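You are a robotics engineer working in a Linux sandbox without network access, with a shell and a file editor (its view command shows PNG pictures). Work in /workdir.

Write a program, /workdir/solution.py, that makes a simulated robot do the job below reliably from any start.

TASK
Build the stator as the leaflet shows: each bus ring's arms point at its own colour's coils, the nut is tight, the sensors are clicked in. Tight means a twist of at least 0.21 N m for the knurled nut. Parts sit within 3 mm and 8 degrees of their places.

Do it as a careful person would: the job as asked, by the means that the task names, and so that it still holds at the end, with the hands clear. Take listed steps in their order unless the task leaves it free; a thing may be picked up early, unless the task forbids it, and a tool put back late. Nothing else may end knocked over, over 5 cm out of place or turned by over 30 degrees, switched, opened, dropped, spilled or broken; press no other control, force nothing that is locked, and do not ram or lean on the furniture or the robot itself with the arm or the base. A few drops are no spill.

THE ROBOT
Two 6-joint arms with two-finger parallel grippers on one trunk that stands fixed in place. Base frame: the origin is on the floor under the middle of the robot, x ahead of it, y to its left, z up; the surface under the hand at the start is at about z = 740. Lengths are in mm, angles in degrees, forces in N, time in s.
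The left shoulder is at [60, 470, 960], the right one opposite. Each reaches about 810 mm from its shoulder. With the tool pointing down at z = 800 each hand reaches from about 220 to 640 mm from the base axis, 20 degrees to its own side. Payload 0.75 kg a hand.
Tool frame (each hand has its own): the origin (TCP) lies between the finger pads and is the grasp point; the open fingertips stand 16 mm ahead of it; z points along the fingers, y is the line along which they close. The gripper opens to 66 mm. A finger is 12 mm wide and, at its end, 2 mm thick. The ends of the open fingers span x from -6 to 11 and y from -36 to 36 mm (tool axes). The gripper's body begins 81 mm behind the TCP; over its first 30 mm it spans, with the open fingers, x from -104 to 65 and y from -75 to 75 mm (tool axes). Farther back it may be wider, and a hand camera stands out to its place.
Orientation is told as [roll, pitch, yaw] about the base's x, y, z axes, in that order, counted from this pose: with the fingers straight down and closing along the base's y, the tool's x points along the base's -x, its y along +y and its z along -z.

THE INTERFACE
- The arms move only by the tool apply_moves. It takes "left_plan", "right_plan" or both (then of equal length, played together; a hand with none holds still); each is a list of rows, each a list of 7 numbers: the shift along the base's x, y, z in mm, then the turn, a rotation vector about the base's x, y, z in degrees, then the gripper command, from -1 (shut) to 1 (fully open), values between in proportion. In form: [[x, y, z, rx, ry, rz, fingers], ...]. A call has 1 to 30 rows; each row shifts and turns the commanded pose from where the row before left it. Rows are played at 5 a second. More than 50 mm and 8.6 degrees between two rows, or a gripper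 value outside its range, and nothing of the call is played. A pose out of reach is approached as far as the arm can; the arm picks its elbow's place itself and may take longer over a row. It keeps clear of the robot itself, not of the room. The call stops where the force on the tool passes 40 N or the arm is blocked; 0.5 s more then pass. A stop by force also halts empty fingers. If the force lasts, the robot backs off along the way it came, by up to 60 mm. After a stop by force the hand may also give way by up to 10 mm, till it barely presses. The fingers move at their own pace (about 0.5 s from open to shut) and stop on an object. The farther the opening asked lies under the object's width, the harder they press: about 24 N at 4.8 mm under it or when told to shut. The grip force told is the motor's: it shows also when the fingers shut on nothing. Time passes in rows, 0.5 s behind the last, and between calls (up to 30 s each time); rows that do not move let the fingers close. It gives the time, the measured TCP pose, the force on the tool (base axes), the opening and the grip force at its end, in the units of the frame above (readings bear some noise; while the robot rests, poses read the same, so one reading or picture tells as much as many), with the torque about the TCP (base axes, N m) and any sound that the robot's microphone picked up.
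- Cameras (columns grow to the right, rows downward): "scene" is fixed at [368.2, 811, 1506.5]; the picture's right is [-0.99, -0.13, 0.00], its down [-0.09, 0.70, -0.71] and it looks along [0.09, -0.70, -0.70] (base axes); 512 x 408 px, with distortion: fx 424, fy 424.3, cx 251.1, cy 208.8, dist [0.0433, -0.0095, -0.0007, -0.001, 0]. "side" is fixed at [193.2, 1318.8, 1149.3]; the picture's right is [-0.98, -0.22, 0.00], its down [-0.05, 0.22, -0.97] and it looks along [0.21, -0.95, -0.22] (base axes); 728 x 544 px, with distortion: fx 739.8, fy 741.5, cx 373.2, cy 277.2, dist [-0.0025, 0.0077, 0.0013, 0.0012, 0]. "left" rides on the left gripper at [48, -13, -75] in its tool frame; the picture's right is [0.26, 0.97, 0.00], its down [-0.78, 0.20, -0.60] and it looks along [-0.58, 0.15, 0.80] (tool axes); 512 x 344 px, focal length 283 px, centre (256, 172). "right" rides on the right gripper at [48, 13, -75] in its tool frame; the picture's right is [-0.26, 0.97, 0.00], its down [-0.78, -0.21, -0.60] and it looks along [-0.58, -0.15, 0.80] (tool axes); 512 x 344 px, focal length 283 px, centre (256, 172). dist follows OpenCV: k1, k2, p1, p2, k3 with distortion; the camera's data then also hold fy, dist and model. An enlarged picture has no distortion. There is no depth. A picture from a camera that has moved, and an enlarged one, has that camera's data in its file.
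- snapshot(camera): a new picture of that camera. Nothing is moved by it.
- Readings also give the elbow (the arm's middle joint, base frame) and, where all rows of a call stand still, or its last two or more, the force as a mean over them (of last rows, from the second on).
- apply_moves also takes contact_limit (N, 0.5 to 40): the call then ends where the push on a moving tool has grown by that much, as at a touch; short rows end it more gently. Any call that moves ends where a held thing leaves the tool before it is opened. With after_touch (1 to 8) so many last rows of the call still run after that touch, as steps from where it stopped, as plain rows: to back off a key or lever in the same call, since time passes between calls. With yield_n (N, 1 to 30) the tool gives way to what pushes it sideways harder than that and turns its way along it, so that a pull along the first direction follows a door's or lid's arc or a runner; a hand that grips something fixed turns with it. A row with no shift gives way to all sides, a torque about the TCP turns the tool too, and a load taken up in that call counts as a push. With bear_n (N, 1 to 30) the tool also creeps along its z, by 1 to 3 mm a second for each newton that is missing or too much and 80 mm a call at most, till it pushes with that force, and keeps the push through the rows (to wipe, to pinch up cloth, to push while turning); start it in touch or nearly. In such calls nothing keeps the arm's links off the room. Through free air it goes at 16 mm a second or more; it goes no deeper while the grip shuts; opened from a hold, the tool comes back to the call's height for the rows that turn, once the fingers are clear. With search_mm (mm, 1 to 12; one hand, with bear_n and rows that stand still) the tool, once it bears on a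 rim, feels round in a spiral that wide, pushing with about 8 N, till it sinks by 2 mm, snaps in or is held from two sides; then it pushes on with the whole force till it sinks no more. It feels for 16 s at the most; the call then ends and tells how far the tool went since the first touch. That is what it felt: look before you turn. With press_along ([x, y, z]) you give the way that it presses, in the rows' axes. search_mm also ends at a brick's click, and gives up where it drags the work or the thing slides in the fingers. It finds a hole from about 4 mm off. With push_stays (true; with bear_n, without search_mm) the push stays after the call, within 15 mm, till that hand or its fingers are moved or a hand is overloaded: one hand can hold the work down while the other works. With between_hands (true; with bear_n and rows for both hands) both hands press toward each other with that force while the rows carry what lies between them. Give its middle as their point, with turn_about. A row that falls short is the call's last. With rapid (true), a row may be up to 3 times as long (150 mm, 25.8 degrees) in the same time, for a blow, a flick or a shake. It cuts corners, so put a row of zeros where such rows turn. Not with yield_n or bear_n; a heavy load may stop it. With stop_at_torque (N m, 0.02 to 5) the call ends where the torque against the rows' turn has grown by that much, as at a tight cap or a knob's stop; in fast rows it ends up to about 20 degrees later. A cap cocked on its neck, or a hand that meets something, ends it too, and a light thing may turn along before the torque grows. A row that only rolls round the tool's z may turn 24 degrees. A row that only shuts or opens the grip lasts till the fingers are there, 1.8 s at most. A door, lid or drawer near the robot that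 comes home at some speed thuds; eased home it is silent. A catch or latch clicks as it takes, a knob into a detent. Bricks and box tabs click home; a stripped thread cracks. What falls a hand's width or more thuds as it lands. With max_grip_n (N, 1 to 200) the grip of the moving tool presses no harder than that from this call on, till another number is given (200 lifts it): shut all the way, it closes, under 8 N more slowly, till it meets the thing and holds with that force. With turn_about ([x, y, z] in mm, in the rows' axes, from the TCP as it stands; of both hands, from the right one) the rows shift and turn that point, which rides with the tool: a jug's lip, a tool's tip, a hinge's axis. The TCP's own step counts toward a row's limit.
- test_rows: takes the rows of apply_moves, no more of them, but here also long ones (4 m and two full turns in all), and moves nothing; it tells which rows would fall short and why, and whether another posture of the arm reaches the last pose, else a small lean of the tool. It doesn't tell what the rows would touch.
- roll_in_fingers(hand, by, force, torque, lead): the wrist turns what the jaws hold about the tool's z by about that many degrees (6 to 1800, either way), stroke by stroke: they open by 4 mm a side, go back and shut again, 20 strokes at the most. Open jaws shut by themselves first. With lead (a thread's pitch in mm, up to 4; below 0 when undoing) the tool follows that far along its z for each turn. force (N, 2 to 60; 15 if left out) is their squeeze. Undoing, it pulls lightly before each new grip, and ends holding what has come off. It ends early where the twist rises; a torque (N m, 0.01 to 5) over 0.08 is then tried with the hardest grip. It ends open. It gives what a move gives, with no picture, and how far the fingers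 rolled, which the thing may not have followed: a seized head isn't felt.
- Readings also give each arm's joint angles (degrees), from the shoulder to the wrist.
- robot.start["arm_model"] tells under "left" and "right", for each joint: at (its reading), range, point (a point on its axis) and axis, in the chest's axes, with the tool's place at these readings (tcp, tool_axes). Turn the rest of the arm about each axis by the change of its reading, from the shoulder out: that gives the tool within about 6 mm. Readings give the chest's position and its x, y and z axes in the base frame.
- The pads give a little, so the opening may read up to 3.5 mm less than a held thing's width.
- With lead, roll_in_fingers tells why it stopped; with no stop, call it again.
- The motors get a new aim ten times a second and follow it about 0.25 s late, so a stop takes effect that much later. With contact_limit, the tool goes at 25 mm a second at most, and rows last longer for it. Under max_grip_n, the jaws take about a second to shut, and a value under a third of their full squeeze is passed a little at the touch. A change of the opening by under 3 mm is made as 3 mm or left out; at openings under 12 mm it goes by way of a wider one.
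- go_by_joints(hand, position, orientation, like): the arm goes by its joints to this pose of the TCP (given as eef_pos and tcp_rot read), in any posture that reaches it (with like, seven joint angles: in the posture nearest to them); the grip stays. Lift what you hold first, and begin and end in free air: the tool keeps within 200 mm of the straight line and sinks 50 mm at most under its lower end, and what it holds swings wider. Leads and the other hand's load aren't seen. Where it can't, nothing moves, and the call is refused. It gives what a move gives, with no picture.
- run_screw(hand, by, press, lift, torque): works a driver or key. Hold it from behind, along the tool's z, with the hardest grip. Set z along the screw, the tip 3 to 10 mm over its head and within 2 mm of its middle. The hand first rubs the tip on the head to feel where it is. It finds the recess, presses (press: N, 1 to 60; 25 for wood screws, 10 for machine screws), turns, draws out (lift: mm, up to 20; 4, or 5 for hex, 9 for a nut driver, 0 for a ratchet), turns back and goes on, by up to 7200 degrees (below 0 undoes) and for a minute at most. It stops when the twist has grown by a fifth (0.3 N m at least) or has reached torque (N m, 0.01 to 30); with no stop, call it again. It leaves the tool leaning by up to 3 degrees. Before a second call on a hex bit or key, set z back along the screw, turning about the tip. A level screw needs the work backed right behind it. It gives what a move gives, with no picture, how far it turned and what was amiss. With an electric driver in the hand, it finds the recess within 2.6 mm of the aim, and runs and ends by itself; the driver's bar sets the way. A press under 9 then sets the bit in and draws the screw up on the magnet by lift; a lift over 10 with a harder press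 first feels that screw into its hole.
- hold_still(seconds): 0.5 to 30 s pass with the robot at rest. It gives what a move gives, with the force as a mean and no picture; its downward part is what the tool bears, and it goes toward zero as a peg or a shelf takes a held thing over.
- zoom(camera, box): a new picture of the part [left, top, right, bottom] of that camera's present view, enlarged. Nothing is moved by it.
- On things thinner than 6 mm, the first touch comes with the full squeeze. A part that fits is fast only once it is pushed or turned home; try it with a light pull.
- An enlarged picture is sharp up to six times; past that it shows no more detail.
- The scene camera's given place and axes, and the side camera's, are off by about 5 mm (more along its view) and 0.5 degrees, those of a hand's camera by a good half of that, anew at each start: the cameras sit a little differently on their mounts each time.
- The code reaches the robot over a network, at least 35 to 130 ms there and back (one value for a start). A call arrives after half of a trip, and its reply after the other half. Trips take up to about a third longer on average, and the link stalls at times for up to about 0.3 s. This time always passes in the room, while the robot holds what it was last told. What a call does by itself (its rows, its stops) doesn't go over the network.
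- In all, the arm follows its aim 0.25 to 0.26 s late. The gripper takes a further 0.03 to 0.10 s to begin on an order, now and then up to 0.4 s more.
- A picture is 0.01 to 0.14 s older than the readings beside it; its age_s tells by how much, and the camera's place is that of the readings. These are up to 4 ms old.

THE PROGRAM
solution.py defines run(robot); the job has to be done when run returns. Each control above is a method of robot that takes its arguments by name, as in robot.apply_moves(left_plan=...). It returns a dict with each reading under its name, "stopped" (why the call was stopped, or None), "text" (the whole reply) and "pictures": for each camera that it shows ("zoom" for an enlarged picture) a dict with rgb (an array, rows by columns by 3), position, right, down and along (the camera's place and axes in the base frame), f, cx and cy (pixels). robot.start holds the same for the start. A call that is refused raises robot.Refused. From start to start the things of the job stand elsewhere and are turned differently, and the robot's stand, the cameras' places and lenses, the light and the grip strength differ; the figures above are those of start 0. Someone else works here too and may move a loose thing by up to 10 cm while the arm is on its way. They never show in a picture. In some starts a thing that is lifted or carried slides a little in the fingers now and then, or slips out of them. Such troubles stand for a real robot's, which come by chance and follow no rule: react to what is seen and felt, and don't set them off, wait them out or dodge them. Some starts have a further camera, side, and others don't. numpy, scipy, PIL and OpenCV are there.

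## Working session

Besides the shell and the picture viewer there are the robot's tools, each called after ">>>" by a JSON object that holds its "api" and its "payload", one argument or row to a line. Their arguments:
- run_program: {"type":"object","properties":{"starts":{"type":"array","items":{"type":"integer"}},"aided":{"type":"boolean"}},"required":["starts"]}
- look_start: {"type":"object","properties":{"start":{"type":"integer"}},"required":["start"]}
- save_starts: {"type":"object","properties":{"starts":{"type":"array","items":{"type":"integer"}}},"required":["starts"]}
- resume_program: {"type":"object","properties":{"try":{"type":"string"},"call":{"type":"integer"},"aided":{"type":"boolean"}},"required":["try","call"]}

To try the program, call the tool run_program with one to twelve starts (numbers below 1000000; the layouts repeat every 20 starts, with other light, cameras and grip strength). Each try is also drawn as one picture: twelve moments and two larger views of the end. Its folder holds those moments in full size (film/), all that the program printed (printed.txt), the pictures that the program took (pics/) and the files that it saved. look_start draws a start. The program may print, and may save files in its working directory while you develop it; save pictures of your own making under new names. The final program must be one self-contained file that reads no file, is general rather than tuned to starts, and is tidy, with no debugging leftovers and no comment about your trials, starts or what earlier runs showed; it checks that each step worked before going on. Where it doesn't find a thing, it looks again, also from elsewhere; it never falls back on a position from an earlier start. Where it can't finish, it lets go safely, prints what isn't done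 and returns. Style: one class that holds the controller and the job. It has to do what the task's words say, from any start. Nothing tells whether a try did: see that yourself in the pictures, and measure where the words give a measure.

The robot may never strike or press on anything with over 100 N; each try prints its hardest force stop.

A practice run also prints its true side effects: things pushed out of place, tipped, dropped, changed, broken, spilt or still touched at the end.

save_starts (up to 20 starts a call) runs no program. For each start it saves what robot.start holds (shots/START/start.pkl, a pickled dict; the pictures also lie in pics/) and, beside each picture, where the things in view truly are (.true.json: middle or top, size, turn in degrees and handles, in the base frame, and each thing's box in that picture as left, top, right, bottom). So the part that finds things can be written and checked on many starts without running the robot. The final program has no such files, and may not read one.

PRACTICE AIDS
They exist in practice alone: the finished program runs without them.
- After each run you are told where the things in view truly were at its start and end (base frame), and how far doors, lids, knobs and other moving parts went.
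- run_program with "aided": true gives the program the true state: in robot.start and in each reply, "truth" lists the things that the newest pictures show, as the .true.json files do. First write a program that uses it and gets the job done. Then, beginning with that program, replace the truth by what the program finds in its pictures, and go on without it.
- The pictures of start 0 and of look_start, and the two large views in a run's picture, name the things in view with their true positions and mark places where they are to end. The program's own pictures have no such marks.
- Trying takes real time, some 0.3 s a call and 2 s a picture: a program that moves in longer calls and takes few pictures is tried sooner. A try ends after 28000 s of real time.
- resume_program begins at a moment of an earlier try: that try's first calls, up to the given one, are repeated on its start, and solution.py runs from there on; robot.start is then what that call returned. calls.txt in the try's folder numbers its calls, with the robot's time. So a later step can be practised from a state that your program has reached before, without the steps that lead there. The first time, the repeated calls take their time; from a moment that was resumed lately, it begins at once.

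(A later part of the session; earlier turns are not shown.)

View /workdir/tmp/v.png

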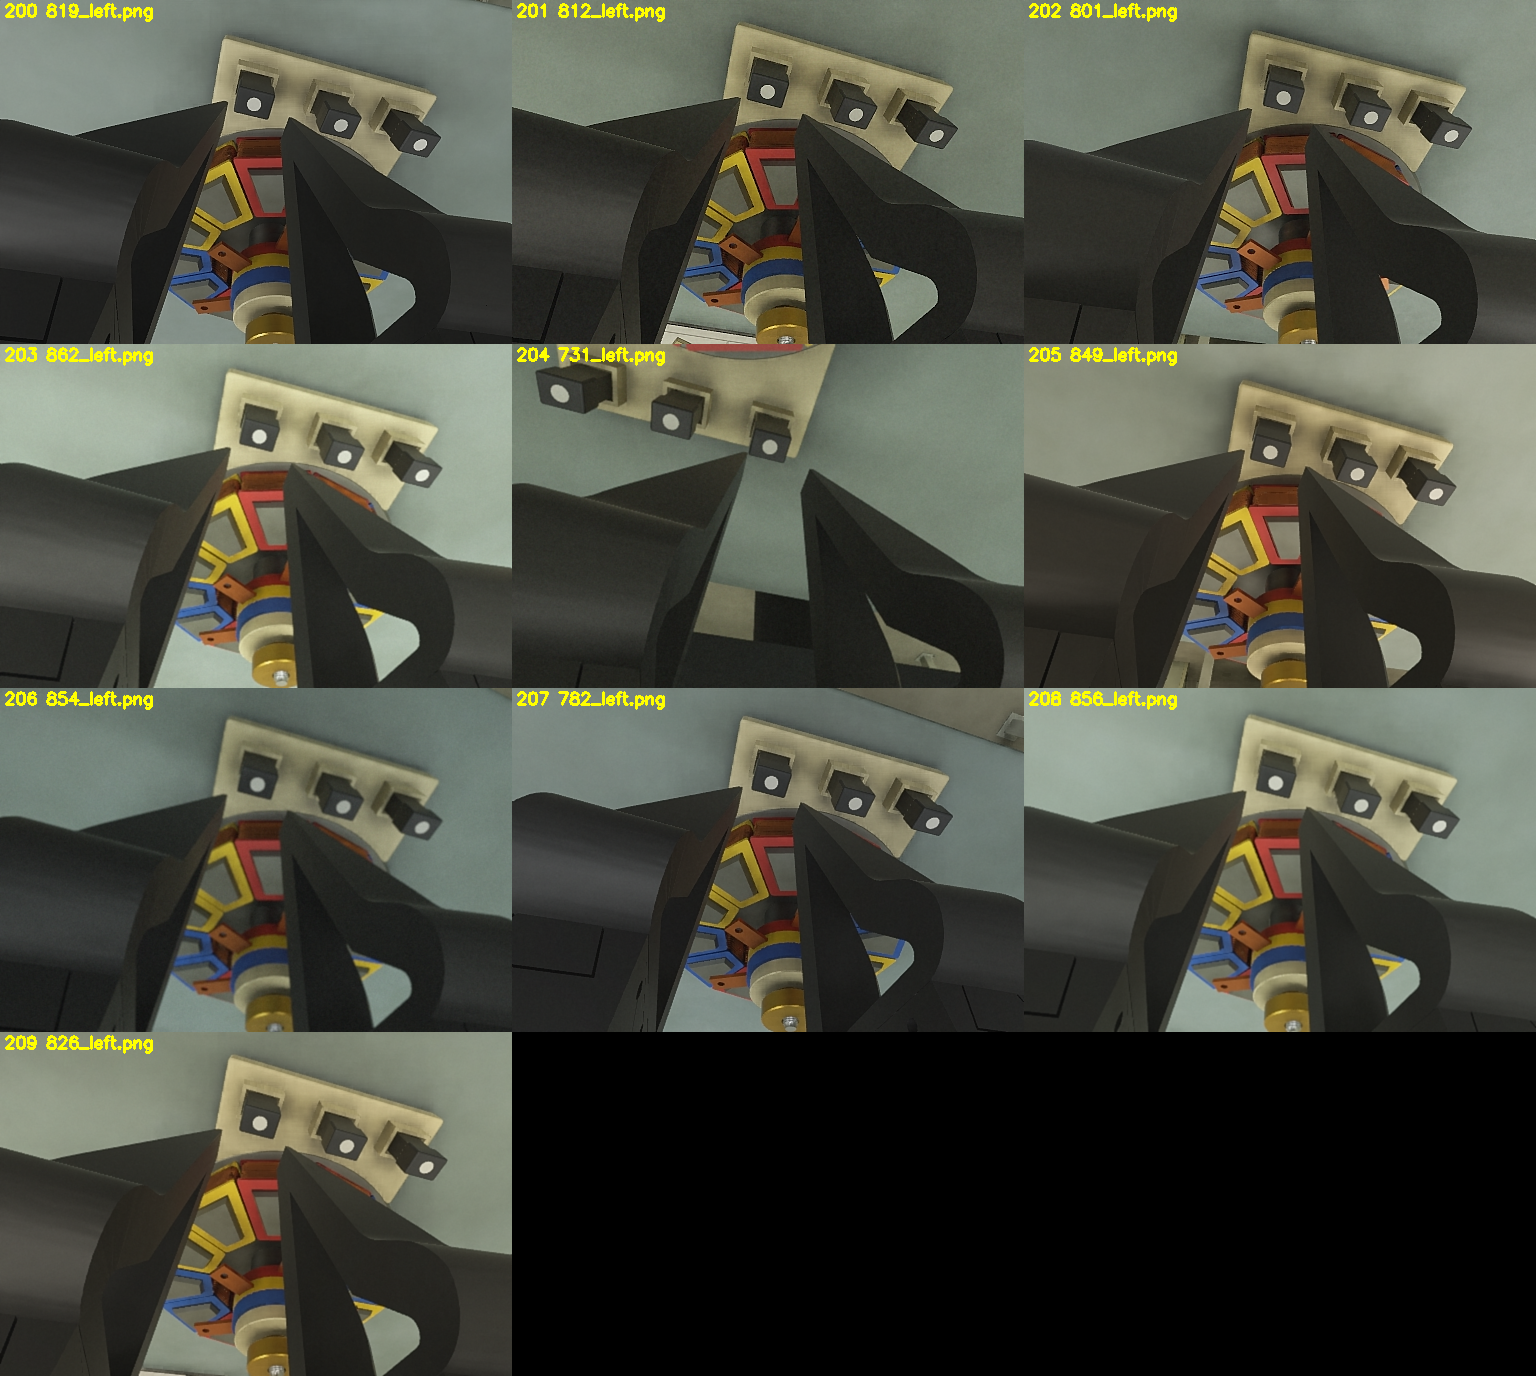

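```bash
cd /workdir && sed -n 800,1265p solution.py
```

```text
        """Takes in the readings of a reply."""
        self.reply = reply
        self.sounds += reply.get("heard") or ""
        turns = {hand: Rotation.from_euler("xyz", reply[hand + "_tcp_rot"], degrees=True) for hand in HANDS}
        self.read = {hand: pose(reply[hand + "_eef_pos"], turns[hand].as_matrix() @ DOWN) for hand in HANDS}
        self.joints = {hand: inverse(self.arms[hand], self.read[hand]) for hand in HANDS}

    # ---- Where the hands and the things truly are

    def corrections(self, hand, errors=None):
        errors = self.state[self.spans[hand]] if errors is None else errors
        shoulder = self.arms[hand][0]
        return (pose(shoulder + errors[6:9], errors[9:12]) @ pose(-shoulder), errors[:6] + errors[18:],
                TIP @ pose(errors[12:15], errors[15:18]))

    def tip(self, hand, joints=None, errors=None):
        """The pose of the middle between the fingertips."""
        base, offsets, tool = self.corrections(hand, errors)
        return base @ forward(self.arms[hand], (self.joints[hand] if joints is None else joints) + offsets) @ tool

    def joints_for(self, hand, tip):
        base, offsets, tool = self.corrections(hand)
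        return inverse(self.arms[hand], inv(base) @ tip @ inv(tool)) - offsets

    def camera(self, view, errors=None):
        return self.tip(view["hand"], view["joints"], errors) @ self.mounts[view["hand"]]

    def place_of(self, thing):
        if thing is self.held:
            return self.tip(thing.hand) @ thing.grip
        if thing.seat is not None:
            return self.place_of(self.stator) @ thing.seat
        x, y, yaw = self.state[thing.span]
        return flat(x, y, TABLE, yaw) @ thing.rest

    def middle_of(self, thing):
        return carry(self.place_of(thing), MIDDLES[thing.kind])

    def add_thing(self, kind, colour, place, rest):
        thing = SimpleNamespace(number=len(self.state), kind=kind, colour=colour, seat=None, goal=None, match=0.0,
                                doubtful=False, failures=0.0, drives=0, span=len(self.state) + np.arange(3))
        self.state, self.covariance = np.pad(self.state, (0, 3)), np.pad(self.covariance, (0, 3))
        self.things.append(thing)
        self.set_place(thing, place, rest)
        return thing

    def set_place(self, thing, place, rest, spread=8.0):
        """Enters where a thing lies. Without a rest, it has tumbled and may lean anyhow."""
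        thing.tumbled = rest is None
        thing.rest = pose(-np.r_[place[:2, 3], TABLE]) @ place if thing.tumbled else rest
        ground = place @ inv(thing.rest)
        self.state[thing.span] = [*ground[:2, 3], yaw_of(ground)]
        self.covariance[thing.span] = self.covariance[:, thing.span] = 0
        self.covariance[thing.span, thing.span] = spread ** 2

    def expect(self, view, thing):
        """A thing's pose in a view, its covariance, and how that pose goes with the filter's state."""
        span, place = self.spans[view["hand"]], self.place_of(thing)
        frame = inv(self.camera(view)) @ place
        rates = np.zeros((6, len(self.state)))
        for index, nudge in zip(span[:18], np.eye(24)):
            rates[:, index] = offset(frame, inv(self.camera(view, self.state[span] + 0.1 * nudge)) @ place) / 0.1
        rates[:, span[18:]] = rates[:, span[:6]]
        ground = place @ inv(thing.rest)
        for index, nudge in zip(thing.span, (pose((0.1, 0, 0)) @ ground, pose((0, 0.1, 0)) @ ground,
                                             ground @ flat(0, 0, 0, 0.1))):
            rates[:, index] = offset(place, nudge @ thing.rest) / 0.1
        own = SHAPE_SPREAD * (1 if thing is self.stator else [1.5, 1.5, 2, 5, 5, 5]) + 4 * thing.tumbled
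        return frame, rates @ self.covariance @ rates.T + np.diag(own ** 2), rates

    def shape_of(self, thing):
        parts = [moved(part.seat, SHAPES[part.kind]) for part in self.things if part.seat is not None]
        return join(SHAPES["stator"], *parts) if thing.kind == "stator" else SHAPES[thing.kind]

    def sight(self, view, thing):
        """Fits a known thing in a view and learns from it. Gives how well it matched, 0 if not at all."""
        frame, spread, rates = self.expect(view, thing)
        shape = self.shape_of(thing)
        doubt = np.sqrt(np.trace(spread[:3, :3])) * view["f"] / max(np.linalg.norm(frame[:3, 3]), 50)
        guess = slide_search(view, shape, frame, 4 + 2.5 * doubt)[1]
        fit = marked(view, thing.kind, fit_edges(view, shape, guess, 4 * spread, anchor=frame))
        change, weight = offset(frame, fit["pose"]), np.linalg.inv(spread)
        if fit["match"] < GOOD_MATCH[thing.kind] or fit["count"] < 25 or change @ weight @ change > 60:
            return 0.0
        gain = self.covariance @ rates.T @ weight
        self.state = self.state + gain @ change
        self.covariance = self.covariance - gain @ (spread - np.linalg.inv(fit["info"] / 4 + weight)) @ gain.T
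        if thing.tumbled:
            self.set_place(thing, self.camera(view) @ fit["pose"], None, 2.0)
        view["seen"].append(thing)
        thing.match = fit["match"]
        return fit["match"]

    # ---- Looking

    def picture(self, hand):
        view = make_view(self.robot.snapshot(camera=hand)["pictures"][hand])
        self.joints[hand] = inverse(self.arms[hand], view["pose"] @ inv(self.told[hand]))
        view.update(hand=hand, joints=self.joints[hand], opening=self.reply[hand + "_opening"], seen=[])
        return view

    def prepare(self, view):
        """Masks the fingers, sorts the colours, and lets the filter forget the slack of the last posture."""
        hand = view["hand"]
        for hull in finger_hulls(view["opening"]):
            view["free"][silhouette(view, carry(inv(self.mounts[hand]), hull), 4)] = 0
        pixels = np.argwhere(view["free"][::4, ::4])[:, ::-1] * 4.0
        ground = on_level(view, self.camera(view), pixels, TABLE)
        bare = (np.abs(ground[:, :2] - (465, 100)) < (175, 450)).all(1) | self.bench[cells(ground)]
        bare &= self.heights()[cells(ground)] < 1
        if self.stator:
            bare &= np.linalg.norm(ground - self.place_of(self.stator)[:3, 3], axis=1) > 150
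        if bare.sum() > 300:
            self.mats[hand] = np.median(lookup(view["image"], pixels[bare]), 0)
        view["paint"] = paint(view, self.mats[hand])
        slack = self.spans[hand][18:]
        kept = np.exp(-np.abs(view["joints"] - self.last_sighted[hand]).max() / 12)
        self.state[slack] *= kept
        self.covariance[slack] *= kept
        self.covariance[:, slack] *= kept
        self.covariance[slack, slack] += (1 - kept ** 2) * SLACK_SPREAD ** 2
        self.last_sighted[hand] = view["joints"]
        return view

    def calibrate_mount(self, hand, views):
        """Finds the camera's true place from where it sees the hand's own fingertips."""
        guess, shifts = inv(self.mounts[hand]), []
        for view in views:
            outline = finger_outline(view["opening"])
            tries = [slide_search(view, outline, raised(guess, depth), 50) for depth in range(-18, 19, 2)]
            frame = max(tries, key=lambda one: one[0])[1]
            fit = fit_edges(view, outline, frame, [8, 8, 8, 0.3, 0.3, 0.3], anchor=guess)
            shifts.append((fit["match"], offset(fit["pose"], guess)[:3]))
            del view["layers"]
        best = sorted(shifts, key=lambda shift: -shift[0])[:3]
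        self.mounts[hand] = pose(np.median([shift for _, shift in best], 0)) @ self.mounts[hand]

    def best_pose(self, view, kind, spot, rests):
        """Tries these ways for a part to rest on the bench near a spot. Gives score, colour, place and rest."""
        camera, shape, results = self.camera(view), SHAPES[kind], []
        pixel, height = project(view, carry(inv(camera), spot)), 1 + self.doubt(view["hand"])
        reach = (30 if kind == "holder" else 14) * view["f"] / np.linalg.norm(spot - camera[:3, 3])
        widths = (6, 4, *SHARP) if reach > 20 else SHARP
        for rest in rests:
            x, y, _ = on_level(view, camera, pixel, TABLE + 0.7 * carry(rest, CORES[kind])[:, 2].max())
            tries = [slide_search(view, shape, inv(camera) @ flat(x, y, TABLE, yaw) @ rest, reach)
                     for yaw in range(0, PERIODS[kind] if rest[2, 2] > 0.9 else 360, 15)]
            turn = np.kron(np.eye(2), rest[:3, :3])
            spread = turn.T @ np.diag(np.square([6, 6, height, 0.7, 0.7, 10])) @ turn
            for _, frame in sorted(tries, key=lambda one: -one[0] - marks(view, kind, one[1]))[:3]:
                fit = fit_edges(view, shape, inv(camera) @ rested(camera, frame, rest), spread, widths)
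                results.append((*likeness(view, kind, fit, True), rested(camera, fit["pose"], rest), rest))
        return max(results, key=lambda result: result[0])

    def tumbled_pose(self, view, kind, spot):
        """Like best_pose, for a part that may have fallen anyhow, also onto other things."""
        camera, shape, results = self.camera(view), SHAPES[kind], []
        pixel, half = project(view, carry(inv(camera), spot)), 4 + MIDDLES[kind].max() / 2
        ray = np.array([on_level(view, camera, pixel, TABLE + level) for level in np.arange(90 + half, half - 1, -3)])
        itself = [thing for thing in self.loose() if np.linalg.norm(self.middle_of(thing) - ray, axis=1).min() < 20]
        support = grown(self.heights(*itself), 6)
        under = support[cells(ray)] + TABLE + half + 0.1 >= ray[:, 2]
        middle = ray[np.argmax(under & (ray[:, 2] < camera[2, 3] - 30))]
        reach, sight = 18 * view["f"] / np.linalg.norm(middle - camera[:3, 3]), middle - camera[:3, 3]
        tries = [slide_search(view, shape, inv(camera) @ flat(*middle, yaw) @ lean, reach)
                 for lean in LEANS[kind] for yaw in range(0, 360, 18)]
        for _, frame in sorted(tries, key=lambda one: -one[0])[:30]:
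            for _ in range(2):
                fit = fit_edges(view, shape, frame, [5, 5, 5, 10, 10, 10], SHARP)
                frame = fit["pose"]
            (score, colour), place = likeness(view, kind, fit, False), camera @ frame
            sunk = max(TABLE - carry(place, CORNERS[kind])[:, 2].min(), 0)
            rise = sunk - max(clearance(support, place[None], CORNERS[kind])[0], 0)
            results.append((score - ODD_PENALTY - abs(rise) / 100, colour, pose(sight * rise / sight[2]) @ place, None))
        return max(results, key=lambda result: result[0])

    def doubt(self, hand):
        """How far the height of a hand may be off."""
        span, joints = self.spans[hand], self.last_sighted[hand]
        rates = [self.tip(hand, joints, self.state[span] + nudge)[2, 3] for nudge in np.eye(24)]
        rates = np.array(rates) - self.tip(hand, joints)[2, 3]
        return float(np.sqrt(rates @ self.covariance[np.ix_(span, span)] @ rates))

    def find_stator(self, view):
        """Seeks the round back iron anywhere in a view, and tells its turn by the pale sensor tab."""
        camera, shape, best = self.camera(view), SHAPES["stator"], {"match": 0.0}
        for x, y in disc_centres(view, camera, 91, TABLE + 10):
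            tries = [slide_search(view, shape, inv(camera) @ flat(x, y, TABLE, yaw), 12) for yaw in range(0, 30, 5)]
            frame = max(tries, key=lambda one: one[0])[1]
            fit = fit_edges(view, shape, frame, [8, 8, 8, 2, 2, 5], widths=(5, 4, 3, 2, 1.4, 1, 0.7))
            if fit["count"] > 250 and fit["match"] > best["match"]:
                best = fit
        if best["match"] < 0.4:
            return
        tab = np.array([[x, y, 12.8] for x in (97, 123) for y in (-52, -20, 20, 52)])
        frames = [best["pose"] @ flat(0, 0, 0, 30 * k) for k in range(12)]
        pixels = np.array([project(view, carry(frame, tab)) for frame in frames])
        colours = lookup(view["paint"].astype(np.float32), pixels.round())
        votes = np.where(is_free(view, pixels), 1.0 * (colours == PAINTS.index("pale"))
                         - (colours == PAINTS.index("mat")), 0).sum(1)
        frame = frames[np.argmax(votes)]
        if votes.max() >= 3 and votes.max() >= np.sort(votes)[-2] + 2:
            place = rested(camera, frame, UPRIGHT)
            if self.stator:
                self.set_place(self.stator, place, UPRIGHT)
            else:
                self.stator = self.add_thing("stator", None, place, UPRIGHT)
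            self.sight(view, self.stator)

    def outline(self, view, thing, margin=3):
        return silhouette(view, carry(inv(self.camera(view)) @ self.place_of(thing), CORNERS[thing.kind]), margin)

    def check_grip(self, view):
        """Measures how the held part sits in the fingers, and hides it from further searches."""
        thing, to_camera = self.held, inv(self.mounts[view["hand"]])
        turn = np.kron(np.eye(2), thing.grip[:3, :3])
        spread, fits = turn.T @ np.diag(np.square([4, 1, 4, 2, 10, 5])) @ turn, []
        for tilt in (0, -12, 12):
            frame = to_camera @ pose(turn=(0, tilt, 0)) @ thing.grip
            guess = slide_search(view, SHAPES[thing.kind], frame, 15)[1]
            fits.append(marked(view, thing.kind, fit_edges(view, SHAPES[thing.kind], guess, spread, anchor=frame)))
        fit = max(fits, key=lambda one: one["match"] - 0.05 * (one is not fits[0]))
        if fit["match"] > GOOD_MATCH[thing.kind] - 0.1:
            thing.grip = inv(to_camera) @ fit["pose"]
            view["seen"].append(thing)
        view["free"][self.outline(view, thing, 4)] = 0
        view.pop("layers", None)

    def check_stator(self, view):
        if self.stator:
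            frame = inv(self.camera(view)) @ self.place_of(self.stator)
            if len(edge_points(view, SHAPES["stator"], frame)[0]) > 80 and self.sight(view, self.stator):
                return
        self.find_stator(view)

    def check_pockets(self, view, holder):
        """Looks for the white dots of sensors that stand in the holder."""
        for along in (-36, 0, 36):
            place = self.place_of(holder) @ flat(along, 0, 0, 90) @ POCKET
            if any(np.linalg.norm((self.place_of(thing) - place)[:2, 3]) < 12 for thing in self.loose()):
                continue
            frame = inv(self.camera(view)) @ place
            shown, inside, _, _ = appearance(view, "sensor", frame)
            dot = silhouette(view, carry(frame, np.c_[ngon(4, 8), np.full(8, 33.9)]))
            if shown > 0.7 and inside["dark"] > 0.6 and 0.12 < paint_shares(view, dot)["pale"] < 0.7:
                self.sight(view, self.add_thing("sensor", None, place, POCKET))

    def check_holder(self, view, holder):
        """Tells the holder's own dark from that of sensors, and looks for those in its pockets and at its ends."""
        camera, seen = self.camera(view), holder in view["seen"]
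        if seen:
            self.check_pockets(view, holder)
        margin = 1 + view["f"] / np.linalg.norm(self.middle_of(holder) - camera[:3, 3])
        own = self.outline(view, holder, margin) & (view["paint"] == PAINTS.index("dark"))
        view["paint"][own] = PAINTS.index("holder")
        for end in (-64, 64):
            if seen and self.surplus("sensor", None) < 0:
                self.discover(view, ["sensor"], carry(self.place_of(holder), (end, 0, 8)))
        for sensor in self.loose("sensor"):
            x, y, z = np.abs(carry(inv(self.place_of(holder)), self.middle_of(sensor)))
            if x < 68 and y < 17 and sensor is not self.held and sensor.rest is not POCKET and not sensor.tumbled:
                shown, inside, _, _ = appearance(view, "sensor", inv(camera) @ self.place_of(sensor))
                if x < 50 or (seen and shown > 0.7 and inside["dark"] < OWN_DARK):
                    self.forget(sensor)
                elif z < 8:
                    sensor.rest = raised(sensor.rest, SCREW_TOP)

    def take_stock(self, view):
        """Checks the things that a view should show, and adds those that it shows besides."""
        camera = self.camera(view)
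        known, unmatched = np.zeros(view["free"].shape, bool), []
        for thing in self.things:
            if thing is self.stator or thing.seat is not None:
                known |= self.outline(view, thing)
        for thing in [thing for thing in self.things if thing.seat is None and thing not in (self.stator, self.held)]:
            shown, inside, _, _ = appearance(view, thing.kind, inv(camera) @ self.place_of(thing))
            match = self.sight(view, thing) if shown > 0.5 else None
            if match == 0 and shown > 0.7 and inside["mat"] > 0.6:
                self.forget(thing)
            elif match == 0:
                unmatched.append(thing)
            elif match and match < SURE_MATCH and shown > 0.7 and thing.kind == "coil":
                self.discover(view, ["coil"], self.middle_of(thing))
            if shown > 0 and match != 0:
                known |= self.outline(view, thing)
        for holder in [thing for thing in self.things if thing.kind == "holder" and thing not in unmatched]:
            self.check_holder(view, holder)
        for colour in ("red", "yellow", "blue", "pale", "dark"):
            for spot, area in patches(view, camera, colour, known):
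                kinds = [kind for kind, (shades, low, high) in LOOKS.items() if colour in shades and low < area < high]
                if kinds:
                    self.discover(view, kinds, spot)
        for thing in unmatched:
            close = np.linalg.norm(self.middle_of(thing) - camera[:3, 3]) < 300
            if close and thing in self.things and self.surplus(thing.kind, thing.colour) > 0:
                self.forget(thing)
        view["known"] = known

    def discover(self, view, kinds, spot, fallen=False):
        """Enters the part that lies at a spot, in place of any that was thought to lie there and fits worse."""
        found = [(kind, *self.best_pose(view, kind, spot, (RESTS if fallen else USUAL_RESTS)[kind])) for kind in kinds]
        if fallen and found[0][1] < SURE_MATCH - ODD_PENALTY:
            found.append((kinds[0], *self.tumbled_pose(view, kinds[0], spot)))
        kind, score, colour, place, rest = max(found, key=lambda one: one[1])
        colour, middle = colour if kind in ("coil", "ring") else None, carry(place, MIDDLES[kind])
        near = [thing for thing in self.things if thing not in (self.stator, self.held)
                and np.linalg.norm(self.middle_of(thing) - middle) < (26 if rest is None and thing.seat is None else 18)
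                and (rest is not None or (thing.kind, thing.colour) == (kind, colour))]
        doubtful = fallen and score < SURE_MATCH and np.linalg.norm((place - self.camera(view))[:3, 3]) > 220
        rivals = [thing.match + 0.03 if thing.kind == kind and apart(kind, place, self.place_of(thing)) > 3 else np.inf
                  for thing in near if thing in view["seen"]]
        if any(thing.seat is not None for thing in near) or score < max([0.3 if doubtful else 0.42] + rivals):
            return
        self.things = [thing for thing in self.things if thing not in near]
        thing = self.add_thing(kind, colour, place, rest)
        thing.doubtful = doubtful
        if self.sight(view, thing) and kind == "holder":
            self.check_holder(view, thing)

    def hunt(self, view):
        """Looks for the missing parts by their colours, however and on whatever they lie."""
        camera = self.camera(view)
        for kind, colour in self.missing():
            for shade in [colour] if colour else LOOKS.get(kind, [()])[0]:
                known = np.zeros(view["free"].shape, bool)
                for thing in self.things:
                    if thing is self.stator:
                        for piece in STATOR_PIECES.get(shade, []):
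                            known |= silhouette(view, carry(inv(camera) @ self.place_of(thing), piece), 2)
                    elif shade in ([thing.colour] if thing.colour else LOOKS[thing.kind][0]):
                        known |= self.outline(view, thing, 2)
                spots = [spot for spot, area in patches(view, camera, shade, known, whole=shade == "dark")
                         if 0.6 * LOOKS[kind][1] < area < 1.3 * LOOKS[kind][2] and self.backdrop[cells(spot)] < 40
                         and sum(np.linalg.norm(spot[:2] - other) < 25 for other in self.refuted) < 3]
                for spot in spots[:3]:
                    if (kind, colour) in self.missing():
                        self.discover(view, [kind], spot, fallen=True)

    def chart(self, view):
        """Maps the bench mat and the leaflet or wall that rises behind it. What seemed a part off the mat is none."""
        view["free"][view["known"]] = 0
        for votes, colour in ((self.mat_votes, "mat"), (self.pale_votes, "pale")):
            share, shown = from_above(view, self.camera(view), np.float32(view["paint"] == PAINTS.index(colour)), TABLE)
            votes += share * shown
        mat = (self.mat_votes > 0.7).astype(np.uint8)
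        tall = cv2.morphologyEx(np.uint8(self.pale_votes > 3 * self.mat_votes + 0.5), cv2.MORPH_CLOSE, np.ones((9, 9)))
        tall = cv2.morphologyEx(tall, cv2.MORPH_OPEN, np.ones((20, 40)))
        behind = np.maximum.accumulate((tall > 0) & (np.cumsum(mat, 0) > 60), 0)
        self.backdrop = np.minimum(2.2 * CELL * np.cumsum(behind, 0), 300).astype(np.float32)
        mat = cv2.morphologyEx(mat, cv2.MORPH_OPEN, np.ones((5, 5)))
        astray = np.pad((grown(mat, 40) == 0)[1:-1, 1:-1], 1, constant_values=True) | (self.backdrop > 40)
        if self.stator:
            astray &= np.linalg.norm(MAP_POINTS - self.place_of(self.stator)[:2, 3], axis=2) > 135
        for thing in self.loose():
            if thing is not self.held and thing.match < SURE_MATCH and astray[cells(self.middle_of(thing))]:
                self.things.remove(thing)
        mat[(self.heights() > 0) & (PLATFORM == 0)] = 1
        self.bench = (cv2.morphologyEx(mat, cv2.MORPH_CLOSE, np.ones((40, 40))) > 0) & ~behind

    def study(self, view, hunt=False):
        """Learns all that a view has to tell."""
        self.prepare(view)
        if self.held:
            self.check_grip(view)
        self.check_stator(view)
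        if hunt:
            self.hunt(view)
        self.take_stock(view)
        return view

    def look(self, hand):
        return self.study(self.picture(hand))

    def outlooks(self, hand):
        """Poses for looking over the bench, each with the ground that it shows."""
        view = dict(self.lenses[hand], free=self.lenses[hand]["free"].copy())
        for hull in finger_hulls(66):
            view["free"][silhouette(view, carry(inv(self.mounts[hand]), hull), 4)] = 0
        view["free"] = cv2.erode(view["free"], np.ones((35, 35)), borderValue=0)
        ground = np.dstack([MAP_POINTS, np.full(MAP_SIZE, TABLE)])[::10, ::10]
        side = 1 if hand == "right" else -1
        for heading, out, turn, pitch in product(range(-30, 76, 15), (260, 340, 420, 490), (-45, 0, 45), (-18, 0)):
            x, y, _ = self.arms[hand][0] + rot((0, 0, side * heading)) @ (out, 0, 0)
            tip = tool_pose((x, y, TABLE + 200), side * heading + turn, pitch)
            if x > 200 and np.isfinite(self.strain(hand, tip)):
                seen = carry(inv(tip @ self.mounts[hand]), ground)
                near = (seen[..., 2] > 0) & (np.linalg.norm(seen, axis=2) < 460)
                yield hand, tip, is_free(view, project(view, seen)) & near

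    def scan(self, hands=HANDS):
        """Takes the picture that shows most of the unsearched ground, and strikes that ground off."""
        hand, tip, shown = max((outlook for hand in hands for outlook in self.outlooks(hand)),
                               key=lambda one: self.unsearched[one[2]].sum() * (0.85 if self.parked[one[0]] else 1))
        self.unsearched[shown] *= 0.08
        self.opening[hand] = 66.0
        self.travel(hand, tip, 30.0)
        return self.picture(hand)

    def ground_near(self, middle, spread):
        within = (self.ranges(SPOTS).min(0) < 740) & (SPOTS[..., 0] > BENCH_EDGE)
        return np.exp(-0.5 * ((SPOTS - middle) ** 2).sum(2) / spread ** 2) * within

    def suspect(self, spot):
        """Makes the search go on round a spot, and from there outward."""
        near, far = (self.ground_near(spot[:2], spread) for spread in (90, 400))
        self.unsearched = 0.3 * self.unsearched + near + 0.01 * far

    def forget(self, thing):
        """Gives up knowing where a thing lies."""
        if not thing.doubtful:
            self.suspect(self.middle_of(thing))
        self.things = [other for other in self.things if other is not thing]

    def ranges(self, spots):
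        """How far these spots lie from each shoulder."""
        return np.array([np.linalg.norm(spots - self.arms[hand][0][:2], axis=-1) for hand in HANDS])

    def surplus(self, kind, colour):
        """How many more things of a kind are known than the job takes."""
        known = sum((thing.kind, thing.colour) == (kind, colour) for thing in self.things)
        return known - NEEDED.get((kind, colour), 1)

    def missing(self):
        return [sort for sort in NEEDED if self.surplus(*sort) < 0]

    def survey(self):
        """Looks over the whole bench with both hands' cameras."""
        for hand in HANDS:
            self.go_to(hand, inverse(self.arms[hand], tool_pose(PARK[hand], 0)))
        views = [self.scan([hand]) for hand in HANDS for _ in range(4)]
        for hand in HANDS:
            self.calibrate_mount(hand, [view for view in views if view["hand"] == hand])
        for view in sorted(views, key=lambda view: -len(disc_centres(view, self.camera(view), 91, TABLE + 10))):
            self.chart(self.study(view))
        if self.missing():
            self.search()

    def inspect(self, thing):
        """Looks at a part anew from close by, each time from another side."""
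        middle, points = self.middle_of(thing), np.vstack([BODY, finger_points(66)])
        tips = np.array([tool_pose(middle, yaw, pitch) @ pose((0, 0, -60))
                         for yaw in range(0, 360, 30) for pitch in range(-30, 46, 15)])
        costs = self.chance.random((2, len(tips))) + [self.strain(hand, tips) for hand in HANDS] + tips[:, 2, 2]
        costs[:, clearance(grown(self.heights(), 14), tips, points) < 12] = np.inf
        side, best = np.unravel_index(np.argmin(costs), costs.shape)
        self.forget(thing)
        self.refuted.append(middle[:2])
        if np.isfinite(costs.min()):
            self.opening[HANDS[side]] = 66.0
            self.travel(HANDS[side], tips[best], 25.0)
            self.discover(self.look(HANDS[side]), [thing.kind], middle, fallen=True)

    def search(self):
        """Looks over the likeliest ground, picture by picture, until nothing is missing."""
        for _ in range(10):
            self.chart(self.study(self.scan(), hunt=True))
            if not self.missing():
                break

    # ---- Moving

    def leads(self, hand, joints):
        return trailing(self.arms[hand], joints) + self.lead[hand]

    def holding_aim(self, hand):
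        """The aims that keep the joints where they are."""
```

```bash
cd /workdir && sed -n 1415,1565p solution.py; grep -n "#" solution.py; grep -nE "open\(|import |print\(|note\(|truth" solution.py
```

```text
                and (kind is None or (thing.kind, thing.colour) == (kind, colour))]

    def heights(self, *without):
        """A map of how high everything stands over the bench."""
        heights = np.maximum(self.backdrop, PLATFORM)
        for thing in self.things:
            if thing is not self.held and thing not in without:
                raise_heights(heights, thing.kind, self.place_of(thing))
        return heights

    def strain(self, hand, tips):
        """How near to its limits an arm comes for these poses; infinite beyond them."""
        margins = limit_margins(self.joints_for(hand, tips))
        cost = (np.maximum(1 - margins / SOFT_MARGIN, 0) ** 2).sum(-1)
        return np.where((margins < HARD_MARGIN).any(-1), np.inf, cost)

    def grasp_costs(self, grasps, places, heights):
        """How awkward each grasp is for each hand at each place, as [hand, place, grasp]."""
        fine, coarse = grown(heights, 4), grown(heights, 14)
        costs = np.full((2, len(places), len(grasps)), np.inf, np.float32)
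        for index, grasp in enumerate(grasps):
            ups = places[:, 2, :3] @ grasp.pose[:3, :3]
            at = np.flatnonzero((ups[:, 2] < -0.45) & (np.abs(ups[:, 1]) < grasp.slant))
            if len(at):
                tips = places[at] @ grasp.pose
                strains = np.array([self.strain(hand, np.array([tips, tips @ LOOK_BACK])).max(0) for hand in HANDS])
                reached = np.isfinite(strains).any(0)
                at, strains, tips = at[reached], strains[:, reached], tips[reached]
                fingers = finger_points(grasp.opening)
                body = np.minimum(clearance(coarse, tips, BODY), clearance(coarse, tips @ LOOK_BACK, BODY))
                cost = grasp.cost + 1.5 * (1 + tips[:, 2, 2]) + 0.5 * (clearance(coarse, tips, fingers) < 0)
                brush = np.maximum(0.3 - clearance(fine, tips, fingers), 0)
                cost += np.maximum(20 - body, 0) / 40 + np.minimum(4 * brush, 2) + brush / 2
                costs[:, at, index] = np.where((body > 4) & (brush < 3.5), cost + strains, np.inf)
        return costs

    def seat_options(self, thing, seat):
        period = max(PERIODS[thing.kind], 30)
        return [seat @ flat(0, 0, 0, yaw) for yaw in range(0, 360, period)]

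    def seat_costs(self, thing, seats):
        """How awkward it is for the left hand to bring a part to each seat with each grasp, as [seat, grasp]."""
        grasps, places = GRASPS[thing.kind], self.place_of(self.stator) @ np.array(seats)
        costs, coarse = np.full((len(seats), len(grasps)), np.inf), grown(np.maximum(self.backdrop, PLATFORM), 14)
        for index, grasp in enumerate(grasps):
            if grasp.final:
                tips = places @ grasp.pose
                costs[:, index] = np.maximum(self.strain("left", tips), self.strain("left", raised(tips, 60)))
                costs[clearance(coarse, tips, BODY) < 4, index] = np.inf
                if thing.kind == "nut":
                    costs[:, index] += np.abs(self.joints_for("left", tips)[:, 5]) / 200
        return costs

    def free_places(self, thing, heights):
        """Poses in which a part may be put down near its place or between the arms, and how cramped they are."""
        free = self.bench & (heights < 1)
        room = CELL * cv2.distanceTransform(free.astype(np.uint8), cv2.DIST_L2, 5)[::10, ::10] - RADII[thing.kind]
        away = np.linalg.norm(SPOTS - self.place_of(thing)[:2, 3], axis=2)
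        sparse = np.indices(away.shape).sum(0) % 2 == 0
        usable = (room > 10) & ((self.ranges(SPOTS).max(0) < 690) | (sparse & (away < 260))) & (away > 15)
        rests = RESTS[thing.kind][:1 if self.place_of(thing)[2, 2] > 0.9 and thing is not self.held else 3]
        turned = [flat(0, 0, 0, yaw) @ rest for rest in rests
                  for yaw in range(0, max(PERIODS[thing.kind], 30) if rest[2, 2] > 0.9 else 360, 30)]
        places = np.array([pose((x, y, TABLE)) for x, y in SPOTS[usable]]).reshape(-1, 1, 4, 4) @ np.array(turned)
        cramped = (35 - room).clip(0) / 40 + away / 1500 + (np.abs(SPOTS[..., 0] - 460) - 150).clip(0) / 100
        cramped += sum(3.0 * (np.linalg.norm(SPOTS - spot, axis=2) < 45) for spot in self.shunned)
        return places.reshape(-1, 4, 4), np.repeat(cramped[usable], len(turned))

    def route(self, thing, seats=None, keep_out=None, direct=False):
        """The first hop on the cheapest way of a part to one of these seats, or else to a handier place.

        A part that the left hand can't take upright as it lies gets there by way of places on the bench."""
        grasps, heights = GRASPS[thing.kind], self.heights(thing)
        now = self.grasp_costs(grasps, self.place_of(thing)[None], heights)[:, 0] + thing.failures
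        finish = np.full(now.shape, np.inf)
        hop = SimpleNamespace(cost=np.inf, thing=thing, hand="left", index=0, place=None, seat=None)
        if seats:
            options = [(seat, option) for seat in seats for option in self.seat_options(thing, seat)]
            at_seats = self.seat_costs(thing, [option for _, option in options])
            finish[0], hop.index = at_seats.min(0), np.argmin(now[0] + at_seats.min(0))
            hop.cost, hop.seat = now[0, hop.index] + finish[0, hop.index], options[np.argmin(at_seats[:, hop.index])]
        else:
            finish[0] = [0 if grasp.final else np.inf for grasp in grasps]
        places, cramped = self.free_places(thing, heights)
        if direct or hop.cost < DETOUR or not len(places) or not np.isfinite(now).any():
            return hop
        plain = np.array([grasp.plain for grasp in grasps])
        useful = np.union1d(np.flatnonzero(plain), np.argsort(np.where(plain, np.inf, now.min(0)))[:16])
        costs, onward = self.grasp_costs([grasps[index] for index in useful], places, heights), finish[:, useful]
        for _ in range(4):
            ready = 1 + cramped + np.minimum((costs + onward[:, None]).min((0, 2)), np.inf if seats else 9)
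            via = costs + ready[:, None]
            onward = np.minimum(onward, via.min(1))
        if keep_out is not None:
            via[:, grown(keep_out, RADII[thing.kind] + 10)[cells(places[:, :3, 3])] > 0] = np.inf
        totals = now[:, useful] + via.min(1)
        if totals.min() < hop.cost:
            side, best = np.unravel_index(np.argmin(totals), totals.shape)
            hop.cost, hop.hand, hop.index = totals.min(), HANDS[side], useful[best]
            hop.seat, hop.place = None, places[np.argmin(via[side, :, best])]
        return hop

    def shared_ground(self, spots, spare=0.0):
        """Which of these spots both hands can work on."""
        left, right = self.ranges(spots) - spare
        return (left < 580) & (right < 650) & (spots[..., 0] > BENCH_EDGE + 60 - spare)

    def stator_circles(self):
        return [(carry(self.place_of(self.stator), (x, y, 0))[:2], radius) for x, y, radius in STATOR_CIRCLES]

    def overreach(self, shifts):
        """For each shift of the stator: how far a seat lies out of easy reach, or the hands lack room to share."""
        shoulder, (_, upper, fore, *_) = self.arms["left"]
        seats = carry(self.place_of(self.stator), [seat[:3, 3] for *_, seats in STEPS for seat in seats])
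        beyond = np.linalg.norm(seats[:, None, :2] + shifts - shoulder[:2], axis=2).max(0) - 0.965 * (upper + fore)
        shared = SPOTS[self.shared_ground(SPOTS)][:, None]
        room = np.min([np.linalg.norm(shared - middle - shifts, axis=2) - radius
                       for middle, radius in self.stator_circles()], 0)
        return np.maximum(beyond, 48 - room.max(0))

    def stator_way(self):
        """The handiest pull that brings the stator into reach, the parts in its way, and the ground it sweeps."""
        taken = [yaw_of(thing.seat) for thing in self.things if thing.kind == "coil" and thing.seat is not None]
        teeth = [angle for angle in range(15, 360, 30) if all(abs(wrap(angle - other)) > 40 for other in taken)]
        if not teeth:
            raise Trouble("the stator stands out of reach")
        pulls = np.array([*product(teeth, range(20, 400, 10))])
        shifts = pulls[:, 1:] * np.array(headings(*pulls[:, 0] + yaw_of(self.place_of(self.stator))))[:, :2]
        beyond = self.overreach(shifts)
        pulls, shifts = (one[beyond <= max(-12, beyond.min())] for one in (pulls, shifts))
        circles = self.stator_circles()
        things = [thing for thing in self.things if thing.seat is None and thing is not self.stator]
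        middles = np.array([self.place_of(thing)[:2, 3] for thing in things]).reshape(-1, 2)
        gaps = np.min([to_segments(middles, middle, shifts) - radius for middle, radius in circles], 0)
        hits = gaps - np.array([RADII[thing.kind] for thing in things]).reshape(-1, 1) < 8
        room = CELL * cv2.distanceTransform(self.bench.astype(np.uint8), cv2.DIST_L2, 5)
        overhang = np.max([radius - room[cells(middle + shifts)] for middle, radius in circles], 0).clip(0)
        weights = np.array([100 if thing.kind in ENTRIES else 5000 for thing in things])
        best = np.argmin(np.linalg.norm(shifts, axis=1) + weights @ hits + 20 * overhang - 0.3 * shifts[:, 1])
        swept = np.any([to_segments(MAP_POINTS.reshape(-1, 2), middle, shifts[[best]]) < radius + 5
                        for middle, radius in circles], 0)
        return pulls[best], [thing for thing, hit in zip(things, hits[:, best]) if hit], swept.reshape(MAP_SIZE)

    # ---- Handling parts

    def pick(self, hop):
        """Takes a part as planned. Tells whether it did; it doesn't where a close look changes the plan."""
        thing, hand, grasp = hop.thing, hop.hand, GRASPS[hop.thing.kind][hop.index]
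        planned, thing.match = self.place_of(thing), 0.0
        self.opening[hand] = grasp.opening
        self.travel(hand, planned @ grasp.pose @ LOOK_BACK)
18:# ---- Poses and shapes
140:# ---- Pictures
316:# ---- The parts and the fingers
401:# The faces on which a part can lie, the usual ones first, and the ways it may lean after a fall.
444:# ---- The arms
516:# ---- The bench from above, and how parts look on it
624:# ---- The leaflet's steps, the grasps, and the ways between
664:# Ways to pinch a part: its point between the pads, the lines to close along, its width, how far the tips may
665:# pass that point, and how much worse than the best way this is. A rough pinch only serves to fetch a part nearer.
807:    # ---- Where the hands and the things truly are
893:    # ---- Looking
1259:    # ---- Moving
1411:    # ---- Planning
1558:    # ---- Handling parts
1867:    # ---- The job
7:from contextlib import suppress
8:from itertools import product
9:from types import SimpleNamespace
11:import cv2
12:import numpy as np
13:from scipy.spatial.transform import Rotation
1986:            print(f"Stopped: {trouble}.")
1990:        print("Not fitted: " + ", ".join(undone) if undone else "The stator is built.")
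```

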